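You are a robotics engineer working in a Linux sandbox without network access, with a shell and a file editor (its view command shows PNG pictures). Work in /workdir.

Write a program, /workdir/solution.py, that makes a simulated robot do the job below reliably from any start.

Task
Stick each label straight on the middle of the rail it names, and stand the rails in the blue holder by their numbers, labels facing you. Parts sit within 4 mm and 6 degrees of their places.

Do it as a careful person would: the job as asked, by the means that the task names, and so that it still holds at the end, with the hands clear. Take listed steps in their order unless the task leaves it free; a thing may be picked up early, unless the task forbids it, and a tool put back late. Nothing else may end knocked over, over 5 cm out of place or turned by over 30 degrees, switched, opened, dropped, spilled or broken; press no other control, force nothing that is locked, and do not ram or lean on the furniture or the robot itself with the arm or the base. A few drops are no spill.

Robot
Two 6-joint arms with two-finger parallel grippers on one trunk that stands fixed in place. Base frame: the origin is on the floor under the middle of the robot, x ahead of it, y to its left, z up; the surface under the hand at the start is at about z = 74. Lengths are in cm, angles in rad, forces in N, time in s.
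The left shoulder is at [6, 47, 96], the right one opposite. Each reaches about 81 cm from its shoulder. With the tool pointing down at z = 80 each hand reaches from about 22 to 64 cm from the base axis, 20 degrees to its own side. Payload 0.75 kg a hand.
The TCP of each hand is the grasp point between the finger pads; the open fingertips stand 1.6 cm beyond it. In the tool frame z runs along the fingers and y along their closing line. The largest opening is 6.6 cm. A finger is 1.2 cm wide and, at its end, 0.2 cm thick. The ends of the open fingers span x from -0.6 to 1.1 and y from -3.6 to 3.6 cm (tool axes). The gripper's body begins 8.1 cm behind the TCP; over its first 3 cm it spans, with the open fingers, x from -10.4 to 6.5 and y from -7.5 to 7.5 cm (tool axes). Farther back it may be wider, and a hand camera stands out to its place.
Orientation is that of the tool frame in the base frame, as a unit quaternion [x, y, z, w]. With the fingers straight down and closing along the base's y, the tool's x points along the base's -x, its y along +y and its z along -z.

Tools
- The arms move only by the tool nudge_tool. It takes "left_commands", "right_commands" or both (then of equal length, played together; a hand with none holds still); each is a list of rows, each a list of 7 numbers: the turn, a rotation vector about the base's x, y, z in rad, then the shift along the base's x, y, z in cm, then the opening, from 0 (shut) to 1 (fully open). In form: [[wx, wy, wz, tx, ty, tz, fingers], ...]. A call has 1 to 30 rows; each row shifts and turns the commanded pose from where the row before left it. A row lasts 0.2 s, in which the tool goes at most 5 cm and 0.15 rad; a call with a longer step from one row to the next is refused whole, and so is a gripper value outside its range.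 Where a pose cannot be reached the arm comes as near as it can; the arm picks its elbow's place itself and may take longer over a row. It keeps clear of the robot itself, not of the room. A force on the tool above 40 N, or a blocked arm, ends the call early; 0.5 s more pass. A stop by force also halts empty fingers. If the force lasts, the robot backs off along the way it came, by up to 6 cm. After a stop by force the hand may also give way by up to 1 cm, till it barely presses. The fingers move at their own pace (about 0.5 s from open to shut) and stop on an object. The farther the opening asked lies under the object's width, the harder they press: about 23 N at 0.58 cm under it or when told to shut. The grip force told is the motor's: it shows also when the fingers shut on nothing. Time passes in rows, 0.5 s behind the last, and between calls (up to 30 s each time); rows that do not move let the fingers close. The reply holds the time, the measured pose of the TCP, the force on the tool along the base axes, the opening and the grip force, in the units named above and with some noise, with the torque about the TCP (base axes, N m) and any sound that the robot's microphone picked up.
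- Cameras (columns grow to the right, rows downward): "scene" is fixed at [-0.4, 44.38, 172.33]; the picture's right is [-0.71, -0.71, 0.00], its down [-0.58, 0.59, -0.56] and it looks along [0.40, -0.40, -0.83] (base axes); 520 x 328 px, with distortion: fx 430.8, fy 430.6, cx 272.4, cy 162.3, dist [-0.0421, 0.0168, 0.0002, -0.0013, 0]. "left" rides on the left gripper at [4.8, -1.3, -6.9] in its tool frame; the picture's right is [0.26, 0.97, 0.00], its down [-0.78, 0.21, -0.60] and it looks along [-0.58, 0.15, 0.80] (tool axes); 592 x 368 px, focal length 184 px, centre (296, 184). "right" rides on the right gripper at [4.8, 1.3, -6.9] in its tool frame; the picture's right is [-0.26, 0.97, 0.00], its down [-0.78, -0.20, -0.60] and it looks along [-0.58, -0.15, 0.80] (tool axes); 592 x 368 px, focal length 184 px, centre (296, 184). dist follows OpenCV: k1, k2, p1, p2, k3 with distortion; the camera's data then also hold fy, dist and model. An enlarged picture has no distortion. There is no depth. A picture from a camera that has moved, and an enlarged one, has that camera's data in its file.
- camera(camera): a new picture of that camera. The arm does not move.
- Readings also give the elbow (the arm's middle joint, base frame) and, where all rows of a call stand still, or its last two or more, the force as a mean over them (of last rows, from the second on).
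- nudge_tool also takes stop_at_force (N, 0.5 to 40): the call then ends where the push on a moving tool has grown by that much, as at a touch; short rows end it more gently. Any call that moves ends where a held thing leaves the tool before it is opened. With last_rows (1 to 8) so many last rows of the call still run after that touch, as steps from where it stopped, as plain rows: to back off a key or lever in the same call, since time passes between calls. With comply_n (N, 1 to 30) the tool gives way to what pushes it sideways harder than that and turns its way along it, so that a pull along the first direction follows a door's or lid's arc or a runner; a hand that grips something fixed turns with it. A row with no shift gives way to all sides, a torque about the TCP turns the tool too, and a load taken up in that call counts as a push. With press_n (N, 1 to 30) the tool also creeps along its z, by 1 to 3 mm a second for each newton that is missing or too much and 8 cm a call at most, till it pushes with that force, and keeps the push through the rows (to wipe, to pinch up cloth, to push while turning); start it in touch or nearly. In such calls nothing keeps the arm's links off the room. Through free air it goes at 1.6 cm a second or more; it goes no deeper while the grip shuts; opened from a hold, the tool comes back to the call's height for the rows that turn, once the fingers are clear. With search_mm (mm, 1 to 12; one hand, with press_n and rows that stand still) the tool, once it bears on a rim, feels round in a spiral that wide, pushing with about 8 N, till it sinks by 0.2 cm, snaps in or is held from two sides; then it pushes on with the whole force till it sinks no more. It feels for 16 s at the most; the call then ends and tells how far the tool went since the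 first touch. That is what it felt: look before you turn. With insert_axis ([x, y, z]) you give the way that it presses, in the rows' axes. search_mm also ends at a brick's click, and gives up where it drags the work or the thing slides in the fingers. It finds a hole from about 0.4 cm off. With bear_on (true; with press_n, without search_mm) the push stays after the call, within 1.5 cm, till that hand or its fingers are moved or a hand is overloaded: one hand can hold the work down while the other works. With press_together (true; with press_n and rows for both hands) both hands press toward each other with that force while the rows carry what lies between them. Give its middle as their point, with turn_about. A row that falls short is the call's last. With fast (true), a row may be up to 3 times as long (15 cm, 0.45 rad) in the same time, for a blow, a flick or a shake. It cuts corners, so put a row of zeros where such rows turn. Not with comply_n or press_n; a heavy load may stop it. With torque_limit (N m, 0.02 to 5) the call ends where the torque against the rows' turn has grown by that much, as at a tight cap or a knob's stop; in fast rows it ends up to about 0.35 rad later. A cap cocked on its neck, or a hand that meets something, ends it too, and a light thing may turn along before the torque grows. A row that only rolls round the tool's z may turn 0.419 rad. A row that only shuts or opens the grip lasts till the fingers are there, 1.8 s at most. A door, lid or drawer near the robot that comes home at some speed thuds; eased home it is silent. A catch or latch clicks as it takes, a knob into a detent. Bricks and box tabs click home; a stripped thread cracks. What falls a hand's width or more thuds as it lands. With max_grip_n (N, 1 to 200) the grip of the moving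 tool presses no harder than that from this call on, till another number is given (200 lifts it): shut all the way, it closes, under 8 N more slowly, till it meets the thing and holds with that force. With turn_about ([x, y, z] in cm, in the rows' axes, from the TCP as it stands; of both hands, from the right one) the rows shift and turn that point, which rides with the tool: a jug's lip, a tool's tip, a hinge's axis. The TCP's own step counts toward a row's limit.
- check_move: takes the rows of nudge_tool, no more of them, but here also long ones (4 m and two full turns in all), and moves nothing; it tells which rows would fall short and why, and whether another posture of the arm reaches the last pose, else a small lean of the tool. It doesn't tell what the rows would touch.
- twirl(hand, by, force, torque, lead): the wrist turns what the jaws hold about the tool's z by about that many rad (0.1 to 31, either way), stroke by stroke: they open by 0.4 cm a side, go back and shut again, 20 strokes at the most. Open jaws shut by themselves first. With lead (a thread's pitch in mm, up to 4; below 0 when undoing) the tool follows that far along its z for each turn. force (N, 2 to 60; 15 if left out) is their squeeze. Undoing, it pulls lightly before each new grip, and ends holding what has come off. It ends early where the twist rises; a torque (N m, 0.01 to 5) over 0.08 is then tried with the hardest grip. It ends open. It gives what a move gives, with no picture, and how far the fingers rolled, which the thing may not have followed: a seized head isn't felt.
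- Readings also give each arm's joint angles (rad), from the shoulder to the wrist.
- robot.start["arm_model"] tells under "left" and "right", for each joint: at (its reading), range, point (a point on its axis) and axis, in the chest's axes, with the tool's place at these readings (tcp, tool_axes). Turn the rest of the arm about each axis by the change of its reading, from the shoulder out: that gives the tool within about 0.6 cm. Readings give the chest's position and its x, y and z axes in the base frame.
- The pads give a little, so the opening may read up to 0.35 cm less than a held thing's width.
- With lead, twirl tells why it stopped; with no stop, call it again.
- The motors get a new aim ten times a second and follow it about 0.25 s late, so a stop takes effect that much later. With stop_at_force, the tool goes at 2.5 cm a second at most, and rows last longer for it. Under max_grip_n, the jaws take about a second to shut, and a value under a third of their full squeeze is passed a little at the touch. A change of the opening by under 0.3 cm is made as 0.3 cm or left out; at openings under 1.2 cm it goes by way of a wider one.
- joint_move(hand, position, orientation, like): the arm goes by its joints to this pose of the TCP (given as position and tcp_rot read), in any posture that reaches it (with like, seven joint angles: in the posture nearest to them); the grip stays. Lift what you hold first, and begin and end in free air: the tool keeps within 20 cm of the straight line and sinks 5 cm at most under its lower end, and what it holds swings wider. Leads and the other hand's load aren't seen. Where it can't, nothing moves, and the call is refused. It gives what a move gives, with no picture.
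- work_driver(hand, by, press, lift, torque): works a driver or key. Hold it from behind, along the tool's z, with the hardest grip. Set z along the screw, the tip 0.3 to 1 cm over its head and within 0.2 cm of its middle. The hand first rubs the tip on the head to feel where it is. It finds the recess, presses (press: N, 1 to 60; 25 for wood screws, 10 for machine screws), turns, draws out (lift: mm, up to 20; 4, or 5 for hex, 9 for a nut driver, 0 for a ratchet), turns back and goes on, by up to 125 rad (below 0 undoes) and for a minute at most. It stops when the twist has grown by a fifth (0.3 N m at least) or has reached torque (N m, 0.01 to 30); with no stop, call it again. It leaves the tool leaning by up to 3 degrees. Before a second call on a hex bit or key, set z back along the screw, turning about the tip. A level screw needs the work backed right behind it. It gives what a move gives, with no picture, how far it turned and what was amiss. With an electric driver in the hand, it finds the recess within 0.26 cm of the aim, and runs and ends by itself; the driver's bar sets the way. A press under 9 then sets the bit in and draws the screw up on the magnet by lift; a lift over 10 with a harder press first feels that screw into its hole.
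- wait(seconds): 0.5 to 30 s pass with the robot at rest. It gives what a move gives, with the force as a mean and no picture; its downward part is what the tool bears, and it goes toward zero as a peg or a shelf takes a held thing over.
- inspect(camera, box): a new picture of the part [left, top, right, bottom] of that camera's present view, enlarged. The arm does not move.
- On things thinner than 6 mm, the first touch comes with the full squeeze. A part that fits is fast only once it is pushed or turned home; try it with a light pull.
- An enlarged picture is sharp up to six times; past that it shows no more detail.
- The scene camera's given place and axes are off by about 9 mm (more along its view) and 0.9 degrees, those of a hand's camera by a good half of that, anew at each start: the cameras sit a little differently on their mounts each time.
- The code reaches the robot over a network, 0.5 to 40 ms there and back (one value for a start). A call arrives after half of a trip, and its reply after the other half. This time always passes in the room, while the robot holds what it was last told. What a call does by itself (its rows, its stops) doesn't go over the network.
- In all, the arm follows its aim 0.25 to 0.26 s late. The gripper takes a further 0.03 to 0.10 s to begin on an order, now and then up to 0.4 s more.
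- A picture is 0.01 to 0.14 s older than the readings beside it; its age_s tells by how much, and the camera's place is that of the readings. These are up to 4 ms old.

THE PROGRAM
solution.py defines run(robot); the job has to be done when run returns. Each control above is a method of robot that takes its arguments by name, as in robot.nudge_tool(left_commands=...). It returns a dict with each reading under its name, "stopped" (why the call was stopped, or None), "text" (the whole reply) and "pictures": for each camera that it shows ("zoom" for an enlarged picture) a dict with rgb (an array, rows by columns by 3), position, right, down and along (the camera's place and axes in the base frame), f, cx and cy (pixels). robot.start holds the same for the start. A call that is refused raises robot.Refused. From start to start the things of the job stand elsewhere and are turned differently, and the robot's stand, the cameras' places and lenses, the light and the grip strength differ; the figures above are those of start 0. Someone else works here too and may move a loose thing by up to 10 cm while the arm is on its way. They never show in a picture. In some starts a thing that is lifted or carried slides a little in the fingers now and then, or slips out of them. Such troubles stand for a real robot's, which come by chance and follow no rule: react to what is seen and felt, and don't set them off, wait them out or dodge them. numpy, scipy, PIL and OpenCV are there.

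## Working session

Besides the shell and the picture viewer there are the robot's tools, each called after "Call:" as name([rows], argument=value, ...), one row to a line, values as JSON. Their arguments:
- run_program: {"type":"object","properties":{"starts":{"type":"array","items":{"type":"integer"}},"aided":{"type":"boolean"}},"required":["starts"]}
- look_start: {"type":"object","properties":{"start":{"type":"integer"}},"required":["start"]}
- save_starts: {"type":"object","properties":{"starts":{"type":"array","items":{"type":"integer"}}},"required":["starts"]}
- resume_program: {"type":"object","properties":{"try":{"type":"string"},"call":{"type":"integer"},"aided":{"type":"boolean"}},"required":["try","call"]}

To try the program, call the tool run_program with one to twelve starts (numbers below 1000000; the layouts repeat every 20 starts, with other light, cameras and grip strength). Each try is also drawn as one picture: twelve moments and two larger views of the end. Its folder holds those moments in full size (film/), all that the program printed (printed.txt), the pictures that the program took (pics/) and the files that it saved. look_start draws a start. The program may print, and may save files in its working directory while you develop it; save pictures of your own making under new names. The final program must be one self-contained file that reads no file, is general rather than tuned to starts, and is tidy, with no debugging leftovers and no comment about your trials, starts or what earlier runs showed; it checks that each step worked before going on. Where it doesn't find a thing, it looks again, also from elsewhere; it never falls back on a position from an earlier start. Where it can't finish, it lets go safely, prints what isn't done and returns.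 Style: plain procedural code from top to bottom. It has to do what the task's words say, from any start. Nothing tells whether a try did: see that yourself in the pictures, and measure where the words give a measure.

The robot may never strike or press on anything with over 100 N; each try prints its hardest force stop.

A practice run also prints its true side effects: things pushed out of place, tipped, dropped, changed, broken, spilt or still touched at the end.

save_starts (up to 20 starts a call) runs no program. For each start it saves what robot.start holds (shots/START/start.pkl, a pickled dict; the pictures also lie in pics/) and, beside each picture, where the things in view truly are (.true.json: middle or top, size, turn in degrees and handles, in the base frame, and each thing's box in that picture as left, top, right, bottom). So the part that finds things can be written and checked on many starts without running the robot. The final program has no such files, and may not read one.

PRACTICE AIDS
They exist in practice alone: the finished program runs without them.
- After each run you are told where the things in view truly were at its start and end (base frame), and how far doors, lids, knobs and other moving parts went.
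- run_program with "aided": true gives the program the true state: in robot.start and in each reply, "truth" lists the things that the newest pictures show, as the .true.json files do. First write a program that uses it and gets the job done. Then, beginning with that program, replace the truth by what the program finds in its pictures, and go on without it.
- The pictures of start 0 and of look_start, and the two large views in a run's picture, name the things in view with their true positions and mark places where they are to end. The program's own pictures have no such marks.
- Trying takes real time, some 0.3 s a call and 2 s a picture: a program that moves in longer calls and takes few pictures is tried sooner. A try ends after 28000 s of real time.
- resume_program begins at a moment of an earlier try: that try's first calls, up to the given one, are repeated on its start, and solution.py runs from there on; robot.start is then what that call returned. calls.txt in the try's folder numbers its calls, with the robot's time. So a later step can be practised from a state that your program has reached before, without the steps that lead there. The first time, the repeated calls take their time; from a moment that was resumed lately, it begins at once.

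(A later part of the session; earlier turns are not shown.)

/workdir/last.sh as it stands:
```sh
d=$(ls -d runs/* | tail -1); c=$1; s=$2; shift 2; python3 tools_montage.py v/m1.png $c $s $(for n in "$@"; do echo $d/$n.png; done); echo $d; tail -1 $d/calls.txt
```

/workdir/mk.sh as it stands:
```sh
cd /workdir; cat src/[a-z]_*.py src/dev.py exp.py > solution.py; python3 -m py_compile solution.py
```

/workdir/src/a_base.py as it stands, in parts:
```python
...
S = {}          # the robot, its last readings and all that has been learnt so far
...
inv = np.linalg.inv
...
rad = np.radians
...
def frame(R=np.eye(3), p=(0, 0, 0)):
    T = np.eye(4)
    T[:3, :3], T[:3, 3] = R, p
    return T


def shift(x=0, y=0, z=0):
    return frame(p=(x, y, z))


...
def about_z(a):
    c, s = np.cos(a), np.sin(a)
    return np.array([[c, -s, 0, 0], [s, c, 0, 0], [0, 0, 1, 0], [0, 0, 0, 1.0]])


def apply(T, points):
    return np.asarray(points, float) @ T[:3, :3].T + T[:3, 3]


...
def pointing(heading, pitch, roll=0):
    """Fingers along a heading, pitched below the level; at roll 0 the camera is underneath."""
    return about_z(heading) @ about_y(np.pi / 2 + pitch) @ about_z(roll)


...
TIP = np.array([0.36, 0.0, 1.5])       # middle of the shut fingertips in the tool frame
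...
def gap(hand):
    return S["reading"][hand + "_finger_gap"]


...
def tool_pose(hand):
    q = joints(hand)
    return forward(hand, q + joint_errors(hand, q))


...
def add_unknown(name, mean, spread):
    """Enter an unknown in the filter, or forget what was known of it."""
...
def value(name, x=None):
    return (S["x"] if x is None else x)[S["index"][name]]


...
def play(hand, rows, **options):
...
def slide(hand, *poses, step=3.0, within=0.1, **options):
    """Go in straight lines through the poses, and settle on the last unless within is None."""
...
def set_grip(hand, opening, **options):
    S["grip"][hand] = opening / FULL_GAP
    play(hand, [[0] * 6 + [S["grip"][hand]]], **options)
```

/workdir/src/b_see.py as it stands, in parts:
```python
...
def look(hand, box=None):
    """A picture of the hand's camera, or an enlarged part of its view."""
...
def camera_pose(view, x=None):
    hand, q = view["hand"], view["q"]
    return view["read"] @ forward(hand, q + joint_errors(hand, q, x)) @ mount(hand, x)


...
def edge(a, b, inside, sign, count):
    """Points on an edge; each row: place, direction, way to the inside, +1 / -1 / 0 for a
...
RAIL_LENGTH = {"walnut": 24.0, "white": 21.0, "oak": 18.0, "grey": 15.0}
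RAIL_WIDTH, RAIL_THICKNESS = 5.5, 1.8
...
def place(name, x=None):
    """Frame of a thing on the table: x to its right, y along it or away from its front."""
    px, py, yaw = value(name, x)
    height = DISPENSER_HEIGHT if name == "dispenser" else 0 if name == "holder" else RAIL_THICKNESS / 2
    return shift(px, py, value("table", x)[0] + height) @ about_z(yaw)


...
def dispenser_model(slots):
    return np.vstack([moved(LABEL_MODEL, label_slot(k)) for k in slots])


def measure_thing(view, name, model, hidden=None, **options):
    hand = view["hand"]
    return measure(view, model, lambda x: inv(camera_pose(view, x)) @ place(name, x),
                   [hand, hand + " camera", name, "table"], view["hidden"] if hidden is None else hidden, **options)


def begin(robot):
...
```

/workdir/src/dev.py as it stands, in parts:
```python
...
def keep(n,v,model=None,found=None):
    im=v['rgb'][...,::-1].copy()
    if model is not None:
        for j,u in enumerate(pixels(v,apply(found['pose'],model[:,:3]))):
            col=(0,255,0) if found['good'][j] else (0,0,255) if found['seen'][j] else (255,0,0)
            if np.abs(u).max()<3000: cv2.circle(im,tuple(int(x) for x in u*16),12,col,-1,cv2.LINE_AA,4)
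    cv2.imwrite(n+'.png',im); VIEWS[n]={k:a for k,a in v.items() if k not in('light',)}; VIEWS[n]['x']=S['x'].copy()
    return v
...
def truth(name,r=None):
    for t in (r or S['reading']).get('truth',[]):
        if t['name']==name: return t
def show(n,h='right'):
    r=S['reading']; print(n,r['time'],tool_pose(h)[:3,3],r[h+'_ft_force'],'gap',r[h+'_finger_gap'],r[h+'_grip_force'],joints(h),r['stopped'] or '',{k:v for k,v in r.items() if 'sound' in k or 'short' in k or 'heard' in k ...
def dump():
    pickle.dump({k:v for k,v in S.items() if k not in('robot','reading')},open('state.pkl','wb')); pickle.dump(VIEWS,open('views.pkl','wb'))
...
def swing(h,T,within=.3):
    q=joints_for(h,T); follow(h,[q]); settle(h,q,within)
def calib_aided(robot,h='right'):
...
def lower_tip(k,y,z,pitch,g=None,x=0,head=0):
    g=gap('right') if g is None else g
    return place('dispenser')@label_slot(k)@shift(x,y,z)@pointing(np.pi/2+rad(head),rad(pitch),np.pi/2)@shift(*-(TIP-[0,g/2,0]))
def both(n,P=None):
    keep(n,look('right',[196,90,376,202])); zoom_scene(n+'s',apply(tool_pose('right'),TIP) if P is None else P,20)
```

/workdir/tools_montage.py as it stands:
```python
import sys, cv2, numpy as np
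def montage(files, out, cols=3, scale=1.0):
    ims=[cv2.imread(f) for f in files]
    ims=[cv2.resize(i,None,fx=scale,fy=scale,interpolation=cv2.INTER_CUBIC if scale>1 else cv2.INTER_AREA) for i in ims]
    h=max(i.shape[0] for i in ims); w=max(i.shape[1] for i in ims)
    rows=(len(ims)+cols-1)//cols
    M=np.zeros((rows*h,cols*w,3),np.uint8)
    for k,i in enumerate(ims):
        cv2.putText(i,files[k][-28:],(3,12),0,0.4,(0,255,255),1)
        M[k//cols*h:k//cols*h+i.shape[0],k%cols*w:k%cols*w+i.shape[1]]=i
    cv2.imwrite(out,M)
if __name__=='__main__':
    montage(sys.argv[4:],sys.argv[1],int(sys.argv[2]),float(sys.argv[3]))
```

Call:
run_program(starts=[15], aided=true)

```text
start 15: the program ran to its end; ended at 34 s after 48 calls; force stops 0; side effects: lb label white is still touched; picture: runs/010_start15/film.png
truly, at the start (base frame, cm): walnut rail middle [38.2, 10.9, 74.9], turned -69.0 degrees; walnut rail label middle [53.5, -46.1, 81.6], turned -85.0 degrees; white rail middle [52.8, 35.5, 74.9], turned -64.0 degrees; white rail label middle [52.4, -34.1, 81.6], turned -85.0 degrees; oak rail middle [46.0, 22.5, 74.9], turned -88.0 degrees; oak rail label middle [54.0, -52.0, 81.6], turned -85.0 degrees; grey rail middle [35.9, -14.4, 74.9], turned 74.0 degrees; grey rail label middle [52.9, -40.1, 81.6], turned -85.0 degrees; part label dispenser middle [57.3, -42.7, 77.7], turned -85.0 degrees; spare band roll middle [40.0, -98.5, 75.1], turned -90.0 degrees
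truly, at the end (base frame, cm): walnut rail middle [38.2, 10.9, 74.9], turned -69.0 degrees; walnut rail label middle [53.4, -46.1, 81.6], turned -85.0 degrees; white rail middle [52.8, 35.5, 74.9], turned -64.0 degrees; white rail label middle [53.2, -33.8, 88.7], turned -85.0 degrees; oak rail middle [46.0, 22.5, 74.9], turned -88.0 degrees; oak rail label middle [54.0, -52.0, 81.6], turned -85.0 degrees; grey rail middle [35.9, -14.4, 74.9], turned 74.0 degrees; grey rail label middle [52.9, -40.1, 81.5], turned -85.0 degrees; part label dispenser middle [57.3, -42.7, 77.7], turned -85.0 degrees; label roll box middle [83.0, -54.0, 77.5], turned -85.0 degrees; labelling leaflet middle [73.0, 2.5, 87.3], turned -94.0 degrees
fingers True [ 0.309  0.244  0.403 -0.004  0.001  0.007]
True 424 1.0 [ 0.21   0.183  0.054 -1.274  0.109 -3.805  0.011  0.001] [-0.133 -0.148 -0.013] [74.004]
fingers True [ 0.311  0.247  0.404 -0.004  0.001  0.007]
True 396 0.98 [ 0.217  0.295 -0.074 -1.41   0.707 -4.221  0.022  0.009] [-0.42  -0.282 -0.005] [74.01]
True 302 0.99 [ 0.19   0.241  0.044 -1.373  0.676 -4.499  0.02   0.005] [-0.427 -0.283 -0.002] [73.992]
True 308 1.0 [ 0.185  0.205  0.111 -1.382  0.567 -4.623  0.032  0.014] [-0.39  -0.286  0.   ] [73.974]
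True 224
shut 25.8 [ 49.926 -35.104  83.722] [3.9, 1.6, 1.5] gap 0.01 33.2 [ 0.298  0.328  1.993 -0.194  0.387  2.047]  
(array([-0.434,  0.718,  0.876]), array([0.941, 2.048, 2.411]), -85.0, 3, [4.0, 6.0, 0.0], [81.5, 83.3])
0 27.8 [ 50.175 -35.026  84.904] [-0.5, 0.0, -3.7] gap 0.01 33.2 [ 0.304  0.309  1.972 -0.206  0.431  2.065]  
(array([-0.417,  0.917,  1.476]), array([0.907, 1.747, 2.906]), -85.0, 27, [4.0, 6.0, 0.0], [81.5, 84.5])
1 29.6 [ 50.898 -34.849  86.264] [-0.6, 0.6, -4.4] gap 0.01 32.6 [ 0.3    0.298  1.932 -0.171  0.476  2.014]  
(array([-0.481,  1.324,  2.176]), array([0.827, 1.173, 3.374]), -84.0, 45, [4.0, 6.0, 0.0], [81.5, 85.9])
2 31.4 [ 51.58  -34.778  87.631] [-0.1, 0.3, -4.9] gap 0.01 33.2 [ 0.297  0.29   1.887 -0.152  0.531  1.991]  
(array([-0.581,  1.333,  3.076]), array([0.927, 0.373, 3.509]), -84.0, 65, [4.0, 6.0, 0.0], [81.9, 87.3])
3 33.4 [ 51.576 -34.799  91.912] [0.3, -0.4, -4.8] gap 0.01 33.5 [ 0.297  0.216  1.833 -0.124  0.656  1.967]  
(array([-0.49 ,  1.224,  7.176]), array([0.863, 0.188, 3.629]), -85.0, 66, [4.0, 6.0, 0.0], [85.9, 91.5])
[0, 0, 0, 0, 0, 4, 0, 3]
```

```bash
cd /workdir; bash last.sh 4 0.7 e0 e0s e1 e1s e2 e2s e3 e3s e4 e4s e5
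```

```text
runs/010_start15
48 34.4 s camera
```

View /workdir/v/m1.png

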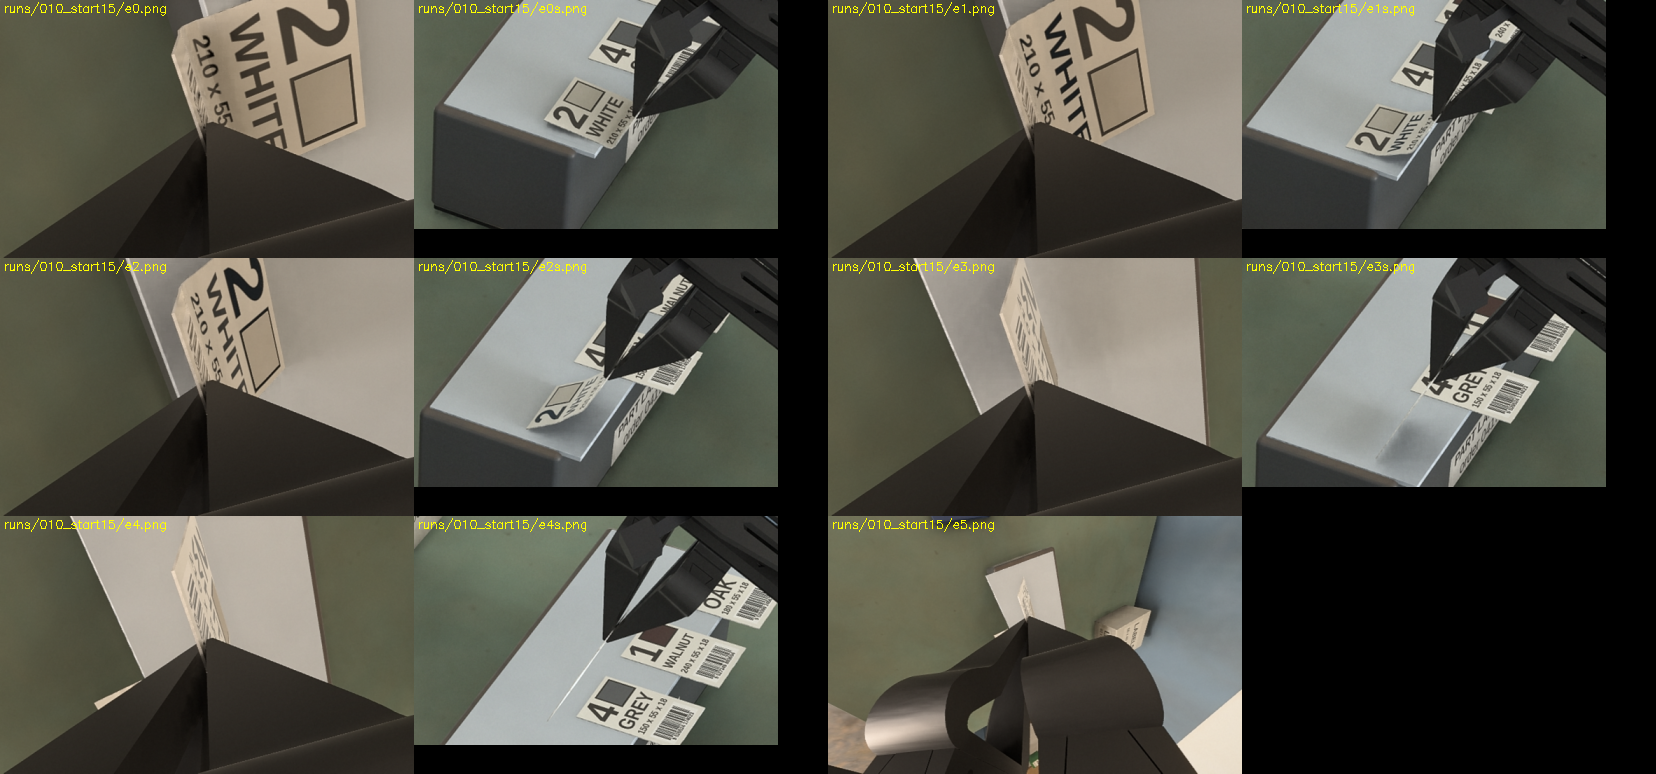

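```bash
cd /workdir; cat >> src/b_see.py <<'E'


def rail_model(name, eye):
    """The edges of a rail that can be seen from a point given in the rail's frame."""
    half, parts = np.array([RAIL_WIDTH, RAIL_LENGTH[name], RAIL_THICKNESS]) / 2, []
    for a, b, c in ((0, 1, 2), (1, 2, 0), (2, 0, 1)):
        for sb in (1, -1):
            for sc in (1, -1):
                if max(sb * eye[b] - half[b], sc * eye[c] - half[c]) > 0:
                    ends = np.zeros((2, 3))
                    ends[:, a], ends[:, b], ends[:, c] = (0.1 - half[a], half[a] - 0.1), sb * half[b], sc * half[c]
                    parts.append(edge(*ends, np.zeros(3), 0, int(half[a] * (5 if a == 1 else 8))))
    return np.vstack(parts)
E
cat >> src/dev.py <<'E'
def pick_simple(k,h='right'):
    set_grip(h,2.6); swing(h,lower_tip(k,-4.5,4,65))
    v=look(h); M=dispenser_model(range(k,4)); f=measure_thing(v,'dispenser',M); print(f['ok'],f['count'])
    slide(h,lower_tip(k,-3.8,-.5,65)); slide(h,lower_tip(k,-2.75,-.5,65)); slide(h,lower_tip(k,-2.65,.3,65))
    play(h,[[0]*6+[g/6.6] for g in(2.2,1.8,1.4,1.,.5,0)]); set_grip(h,0)
    slide(h,*[lower_tip(k,y,z,65) for y,z in[(-1.2,2),(-.5,3.5),(.3,5.),(0,9)]],within=None)
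def tr(name,ref):
    r=S['robot'].wait(seconds=.5); t=truth(name+' rail label',r); b=truth(ref+' rail',r)
    if t and b:
        B=shift(*b['centre'])@about_z(rad(b['yaw'])); print('   label on rail',apply(inv(B),t['centre']).round(2),t['yaw']-b['yaw'],t['tilt'],t['foot_top_z'],'rail',b['centre'],b['yaw'])
def on_rail(name,y,z,pitch,x=0):
    return place(name)@shift(x,y,z+.9)@pointing(np.pi/2,rad(pitch),np.pi/2)@shift(*-TIP)
E
cat > exp.py <<'E'
def run(robot):
    begin(robot); h='right'
    try:
        calib_aided(robot); pick_simple(0)
        t=truth('grey rail',robot.start); add_unknown('grey',[*t['centre'][:2],rad(t['yaw']-180)],[1,1,.05])
        for k,T in enumerate((on_rail('grey',-6,12,60),on_rail('grey',-.3,6,50))):
            swing(h,T); v=look(h); M=rail_model('grey',apply(inv(place('grey')),camera_pose(v)[:3,3])); f=measure_thing(v,'grey',M); keep(f'r{k}',v,M,f); print(f['ok'],f['count'],f['share'],value('grey')); show('r')
        dump()
        for k,(y,z) in enumerate([(-.28,4.2),(-.6,3.4),(-1.3,2.2),(-1.8,1.),(-1.9,.5)]):
            slide(h,on_rail('grey',y,z,50),within=.1); both(f'e{k}'); show(k); tr('white','grey')
        print(S['tries'])
    finally: dump()
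E
bash mk.sh
```

```text
(no output)
```

Call:
run_program(starts=[15], aided=true)

```text
start 15: the program ran to its end; ended at 62 s after 74 calls; force stops 0; side effects: lb label white is still touched; picture: runs/011_start15/film.png
truly, at the start (base frame, cm): walnut rail middle [38.2, 10.9, 74.9], turned -69.0 degrees; walnut rail label middle [53.5, -46.1, 81.6], turned -85.0 degrees; white rail middle [52.8, 35.5, 74.9], turned -64.0 degrees; white rail label middle [52.4, -34.1, 81.6], turned -85.0 degrees; oak rail middle [46.0, 22.5, 74.9], turned -88.0 degrees; oak rail label middle [54.0, -52.0, 81.6], turned -85.0 degrees; grey rail middle [35.9, -14.4, 74.9], turned 74.0 degrees; grey rail label middle [52.9, -40.1, 81.6], turned -85.0 degrees; part label dispenser middle [57.3, -42.7, 77.7], turned -85.0 degrees; spare band roll middle [40.0, -98.5, 75.1], turned -90.0 degrees
truly, at the end (base frame, cm): walnut rail middle [38.2, 10.9, 74.9], turned -69.0 degrees; walnut rail label middle [53.4, -46.1, 81.6], turned -85.0 degrees; white rail middle [52.8, 35.5, 74.9], turned -64.0 degrees; white rail label middle [36.2, -14.2, 76.4], turned -106.0 degrees; oak rail middle [46.0, 22.5, 74.9], turned -88.0 degrees; oak rail label middle [54.0, -52.0, 81.6], turned -85.0 degrees; grey rail middle [35.8, -14.0, 74.9], turned 74.0 degrees; grey rail label middle [52.9, -40.1, 81.6], turned -85.0 degrees; part label dispenser middle [57.3, -42.7, 77.7], turned -85.0 degrees; labelling leaflet middle [73.0, 2.5, 87.3], turned -94.0 degrees
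fingers True [ 0.309  0.244  0.403 -0.004  0.001  0.007]
True 424 1.0 [ 0.21   0.183  0.054 -1.273  0.108 -3.806  0.011  0.001] [-0.132 -0.148 -0.013] [74.004]
fingers True [ 0.31   0.247  0.405 -0.004  0.001  0.007]
True 394 0.98 [ 0.212  0.322 -0.133 -1.403  0.745 -4.285  0.029  0.014] [-0.416 -0.286 -0.004] [74.013]
True 301 0.99 [ 0.177  0.259 -0.009 -1.363  0.726 -4.639  0.033  0.006] [-0.419 -0.291  0.   ] [73.994]
True 309 1.0 [ 0.168  0.264  0.    -1.362  0.657 -4.754  0.024  0.009] [-0.379 -0.285  0.002] [73.984]
True 235
True 158 0.797979797979798 [ 35.683 -14.596  -1.852]
r 39.1 [ 29.273 -12.798  89.107] [2.6, 5.8, -0.8] gap 0.01 32.9 [ 1.215  0.291  1.861 -0.597  1.028 -2.806]  
True 114 0.8702290076335878 [ 35.721 -14.63   -1.851]
r 40.6 [ 34.556 -14.621  83.016] [0.9, 1.6, 3.3] gap 0.01 32.7 [ 1.141  0.459  1.918 -0.916  0.885 -2.546]  
0 42.9 [ 34.467 -14.613  81.005] [0.5, 1.7, -1.8] gap 0.01 32.8 [ 1.147  0.515  1.913 -0.948  0.873 -2.487]  
   label on rail [ 0.21 -1.08  3.3 ] -180.0 52 [75.8, 80.5] rail [35.9, -14.4, 74.9] 74.0
1 45.4 [ 34.131 -14.537  80.261] [1.5, 3.1, -0.8] gap 0.01 33.4 [ 1.155  0.529  1.923 -0.967  0.857 -2.452]  
   label on rail [ 0.18 -0.99  2.9 ] -180.0 41 [75.8, 79.8] rail [35.9, -14.4, 74.9] 74.0
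2 47.4 [ 33.438 -14.393  79.142] [0.2, 1.0, 2.3] gap 0.01 33.1 [ 1.173  0.553  1.934 -0.991  0.843 -2.396]  
   label on rail [ 0.07 -0.6   2.3 ] -180.0 26 [75.8, 78.7] rail [35.9, -14.4, 74.9] 74.0
3 53.4 [ 33.02  -14.104  77.938] [-0.8, 3.0, 1.9] gap 0.01 32.8 [ 1.185  0.588  1.923 -0.997  0.838 -2.367]  
   label on rail [-0.05 -0.54  1.7 ] -180.0 2 [75.8, 77.5] rail [35.7, -14.1, 74.9] 74.0
4 61.0 [ 32.886 -13.985  77.511] [0.5, 0.4, 27.6] gap 0.16 33.0 [ 1.189  0.6    1.92  -1.002  0.834 -2.358]  
   label on rail [-0.08 -0.44  1.5 ] -180.0 0 [75.8, 77.1] rail [35.8, -14.0, 74.9] 74.0
[0, 0, 0, 0, 0, 4, 1, 4, 1, 0, 2, 1, 0, 6, 7]
```

```bash
cd /workdir; bash last.sh 4 0.7 r0 r1 e0 e0s e1 e1s e2 e2s e3 e3s e4 e4s
```

```text
runs/011_start15
74 62.1 s wait
```

View /workdir/v/m1.png

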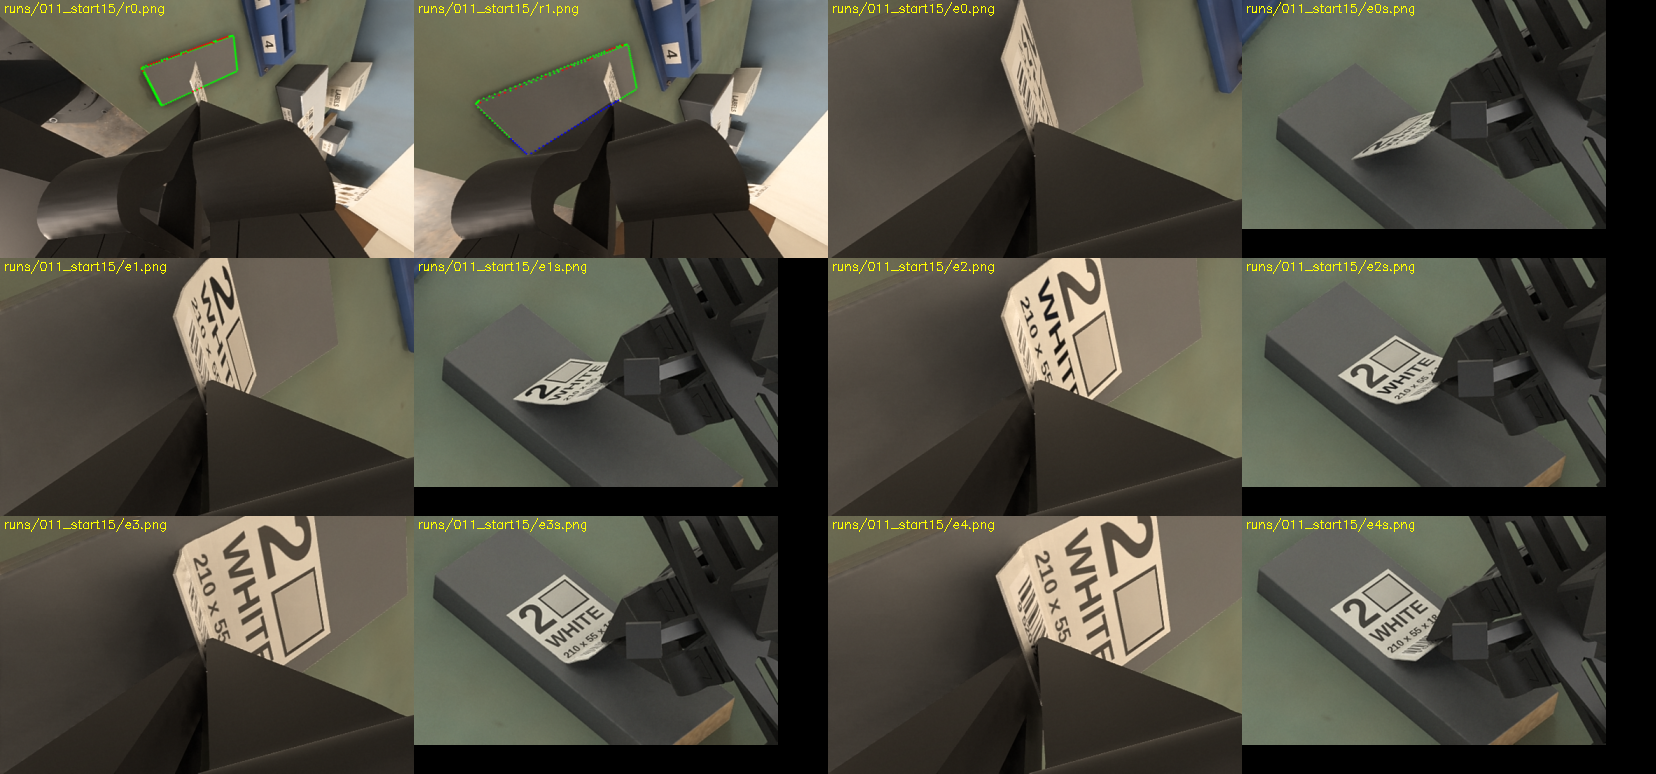

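```bash
cd /workdir; cat > exp.py <<'E'
def run(robot):
    begin(robot); h='right'
    try:
        calib_aided(robot); pick_simple(0)
        t=truth('grey rail',robot.start); add_unknown('grey',[*t['centre'][:2],rad(t['yaw']-180)],[1,1,.05])
        for k,T in enumerate((on_rail('grey',-6,12,60),on_rail('grey',-.3,6,50))):
            swing(h,T); v=look(h); M=rail_model('grey',apply(inv(place('grey')),camera_pose(v)[:3,3])); f=measure_thing(v,'grey',M)
        def at(): print('tip',apply(inv(place('grey'))@tool_pose(h),TIP).round(2)-[0,0,.9],S['reading'][h+'_ft_force'],gap(h)); tr('white','grey')
        slide(h,on_rail('grey',-.28,4.4,50))
        for k,(y,z) in enumerate([(-.6,3.3),(-1.3,2.2),(-1.6,1.6),(-1.8,1.1)]):
            for x in(0,.5,0): slide(h,on_rail('grey',y,z,50,x),within=None); at()
            keep(f'e{k}',look(h,[196,90,376,202]))
        set_grip(h,.8); both('f0'); at()
        slide(h,on_rail('grey',-3,1.4,50),within=None); both('f1'); at()
        slide(h,on_rail('grey',-4.5,2.,50),within=None); both('f2'); at()
        slide(h,on_rail('grey',-4,6,60),within=None); both('f3',place('grey')[:3,3]); at()
    finally: dump()
E
bash mk.sh
```

```text
(no output)
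```

Call:
run_program(starts=[15], aided=true)

```text
start 15: the program ran to its end; ended at 70 s after 83 calls; force stops 0; side effects: lb label white is still touched; picture: runs/012_start15/film.png
truly, at the start (base frame, cm): walnut rail middle [38.2, 10.9, 74.9], turned -69.0 degrees; walnut rail label middle [53.5, -46.1, 81.6], turned -85.0 degrees; white rail middle [52.8, 35.5, 74.9], turned -64.0 degrees; white rail label middle [52.4, -34.1, 81.6], turned -85.0 degrees; oak rail middle [46.0, 22.5, 74.9], turned -88.0 degrees; oak rail label middle [54.0, -52.0, 81.6], turned -85.0 degrees; grey rail middle [35.9, -14.4, 74.9], turned 74.0 degrees; grey rail label middle [52.9, -40.1, 81.6], turned -85.0 degrees; part label dispenser middle [57.3, -42.7, 77.7], turned -85.0 degrees; spare band roll middle [40.0, -98.5, 75.1], turned -90.0 degrees
truly, at the end (base frame, cm): walnut rail middle [38.2, 10.9, 74.9], turned -69.0 degrees; walnut rail label middle [53.4, -46.1, 81.5], turned -85.0 degrees; white rail middle [52.8, 35.5, 74.9], turned -64.0 degrees; white rail label middle [32.1, -14.0, 79.4], turned -111.0 degrees; oak rail middle [46.0, 22.5, 74.9], turned -88.0 degrees; oak rail label middle [54.0, -52.0, 81.5], turned -85.0 degrees; grey rail middle [29.5, -12.7, 74.9], turned 69.0 degrees; grey rail label middle [52.9, -40.1, 81.5], turned -85.0 degrees; part label dispenser middle [57.3, -42.7, 77.7], turned -85.0 degrees; labelling leaflet middle [73.0, 2.5, 87.3], turned -94.0 degrees
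]
True 394 0.98 [ 0.205  0.334 -0.153 -1.37   0.757 -4.343  0.016  0.017] [-0.401 -0.279 -0.004] [74.014]
True 301 0.99 [ 0.186  0.298 -0.084 -1.372  0.758 -4.557  0.025  0.014] [-0.403 -0.284 -0.001] [73.999]
True 306 0.98 [ 0.176  0.315 -0.074 -1.378  0.691 -4.683  0.005 -0.016] [-0.36  -0.284  0.002] [73.988]
True 228
tip [-0.11 -0.67  3.27] [0.2, -2.1, 2.8] 0.01
   label on rail [ 0.18 -0.99  2.8 ] -180.0 38 [75.8, 79.6] rail [35.9, -14.4, 74.9] 74.0
tip [ 0.71 -0.7   2.89] [2.3, 6.9, -5.1] 0.01
   label on rail [-0.52 -1.09  2.7 ] -180.0 34 [75.8, 79.4] rail [35.9, -14.4, 74.9] 74.0
tip [ 0.3  -0.63  3.21] [-1.9, -3.3, -2.8] 0.01
   label on rail [-0.11 -1.07  2.9 ] -180.0 39 [75.8, 79.7] rail [35.9, -14.4, 74.9] 74.0
tip [-0.07 -1.23  2.61] [-1.1, -4.2, 3.2] 0.01
   label on rail [ 0.29 -0.65  2.5 ] -180.0 30 [75.8, 79.0] rail [35.9, -14.4, 74.9] 74.0
tip [ 0.32 -1.43  2.18] [1.1, 1.7, 3.0] 0.01
   label on rail [-0.25 -0.59  2.3 ] -179.0 25 [75.8, 78.6] rail [35.9, -14.4, 74.9] 74.0
tip [ 0.04 -1.22  2.16] [-2.3, -5.1, 1.4] 0.01
   label on rail [ 0.12 -0.8   2.3 ] -180.0 25 [75.8, 78.6] rail [35.9, -14.4, 74.9] 74.0
tip [-0.07 -1.44  1.58] [0.1, 2.1, 2.2] 0.01
   label on rail [-0.03 -0.63  2.  ] -180.0 11 [75.8, 78.0] rail [35.9, -14.2, 74.9] 74.0
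tip [ 0.39 -1.66  1.18] [3.3, 6.3, -5.6] 0.01
   label on rail [ 0.16 -0.58  1.8 ] -180.0 1 [75.8, 77.6] rail [35.6, -14.7, 74.9] 75.0
tip [ 0.09 -1.66  1.59] [-0.7, -1.9, -3.4] 0.01
   label on rail [ 0.1 -0.7  2. ] -180.0 14 [75.8, 78.0] rail [35.7, -14.4, 74.9] 74.0
tip [-0.2  -1.89  1.43] [-1.5, -5.1, 3.6] 0.01
   label on rail [ 0.06 -0.61  1.9 ] -181.0 6 [75.8, 77.8] rail [35.6, -14.1, 74.9] 75.0
tip [ 0.24 -2.05  1.01] [1.4, 7.0, -5.0] 0.01
   label on rail [ 0.06 -0.61  1.7 ] -180.0 0 [75.8, 77.4] rail [35.3, -14.4, 74.9] 75.0
tip [-0.01 -1.89  1.24] [-2.4, -6.2, 2.2] 0.01
   label on rail [ 0.06 -0.61  1.8 ] -181.0 7 [75.8, 77.6] rail [35.5, -14.2, 74.9] 75.0
tip [-0.07 -1.85  1.15] [-1.4, -3.5, 2.6] 0.85
   label on rail [ 0.13 -0.48  1.7 ] -181.0 6 [75.8, 77.3] rail [35.5, -14.2, 74.9] 75.0
tip [ 0.17 -2.94  1.21] [3.0, 5.8, -6.2] 0.84
   label on rail [ 0.13 -0.48  1.7 ] -181.0 20 [75.8, 77.4] rail [34.5, -14.2, 74.9] 75.0
tip [ 0.1  -4.69  1.84] [2.8, 5.7, -5.0] 0.84
   label on rail [-0.02 -0.63  2.  ] -180.0 30 [75.8, 78.1] rail [32.6, -13.5, 74.9] 73.0
tip [ 0.25 -4.01  6.  ] [-0.4, -1.2, -4.8] 0.84
   label on rail [-0.28 -2.89  4.5 ] -180.0 73 [76.1, 82.7] rail [29.5, -12.7, 74.9] 69.0
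```

```bash
cd /workdir; bash last.sh 4 0.7 e0 e1 e2 e3 f0 f0s f1 f1s f2 f2s f3 f3s; grep -A1 ^tip $(ls -d runs/* | tail -1)/printed.txt | paste - - | head -8
```

```text
runs/012_start15
83 70.2 s wait
tip [-0.11 -0.67  3.27] [0.2, -2.1, 2.8] 0.01	   label on rail [ 0.18 -0.99  2.8 ] -180.0 38 [75.8, 79.6] rail [35.9, -14.4, 74.9] 74.0
tip [ 0.71 -0.7   2.89] [2.3, 6.9, -5.1] 0.01	   label on rail [-0.52 -1.09  2.7 ] -180.0 34 [75.8, 79.4] rail [35.9, -14.4, 74.9] 74.0
tip [ 0.3  -0.63  3.21] [-1.9, -3.3, -2.8] 0.01	   label on rail [-0.11 -1.07  2.9 ] -180.0 39 [75.8, 79.7] rail [35.9, -14.4, 74.9] 74.0
tip [-0.07 -1.23  2.61] [-1.1, -4.2, 3.2] 0.01	   label on rail [ 0.29 -0.65  2.5 ] -180.0 30 [75.8, 79.0] rail [35.9, -14.4, 74.9] 74.0
tip [ 0.32 -1.43  2.18] [1.1, 1.7, 3.0] 0.01	   label on rail [-0.25 -0.59  2.3 ] -179.0 25 [75.8, 78.6] rail [35.9, -14.4, 74.9] 74.0
tip [ 0.04 -1.22  2.16] [-2.3, -5.1, 1.4] 0.01	   label on rail [ 0.12 -0.8   2.3 ] -180.0 25 [75.8, 78.6] rail [35.9, -14.4, 74.9] 74.0
tip [-0.07 -1.44  1.58] [0.1, 2.1, 2.2] 0.01	   label on rail [-0.03 -0.63  2.  ] -180.0 11 [75.8, 78.0] rail [35.9, -14.2, 74.9] 74.0
tip [ 0.39 -1.66  1.18] [3.3, 6.3, -5.6] 0.01	   label on rail [ 0.16 -0.58  1.8 ] -180.0 1 [75.8, 77.6] rail [35.6, -14.7, 74.9] 75.0
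```

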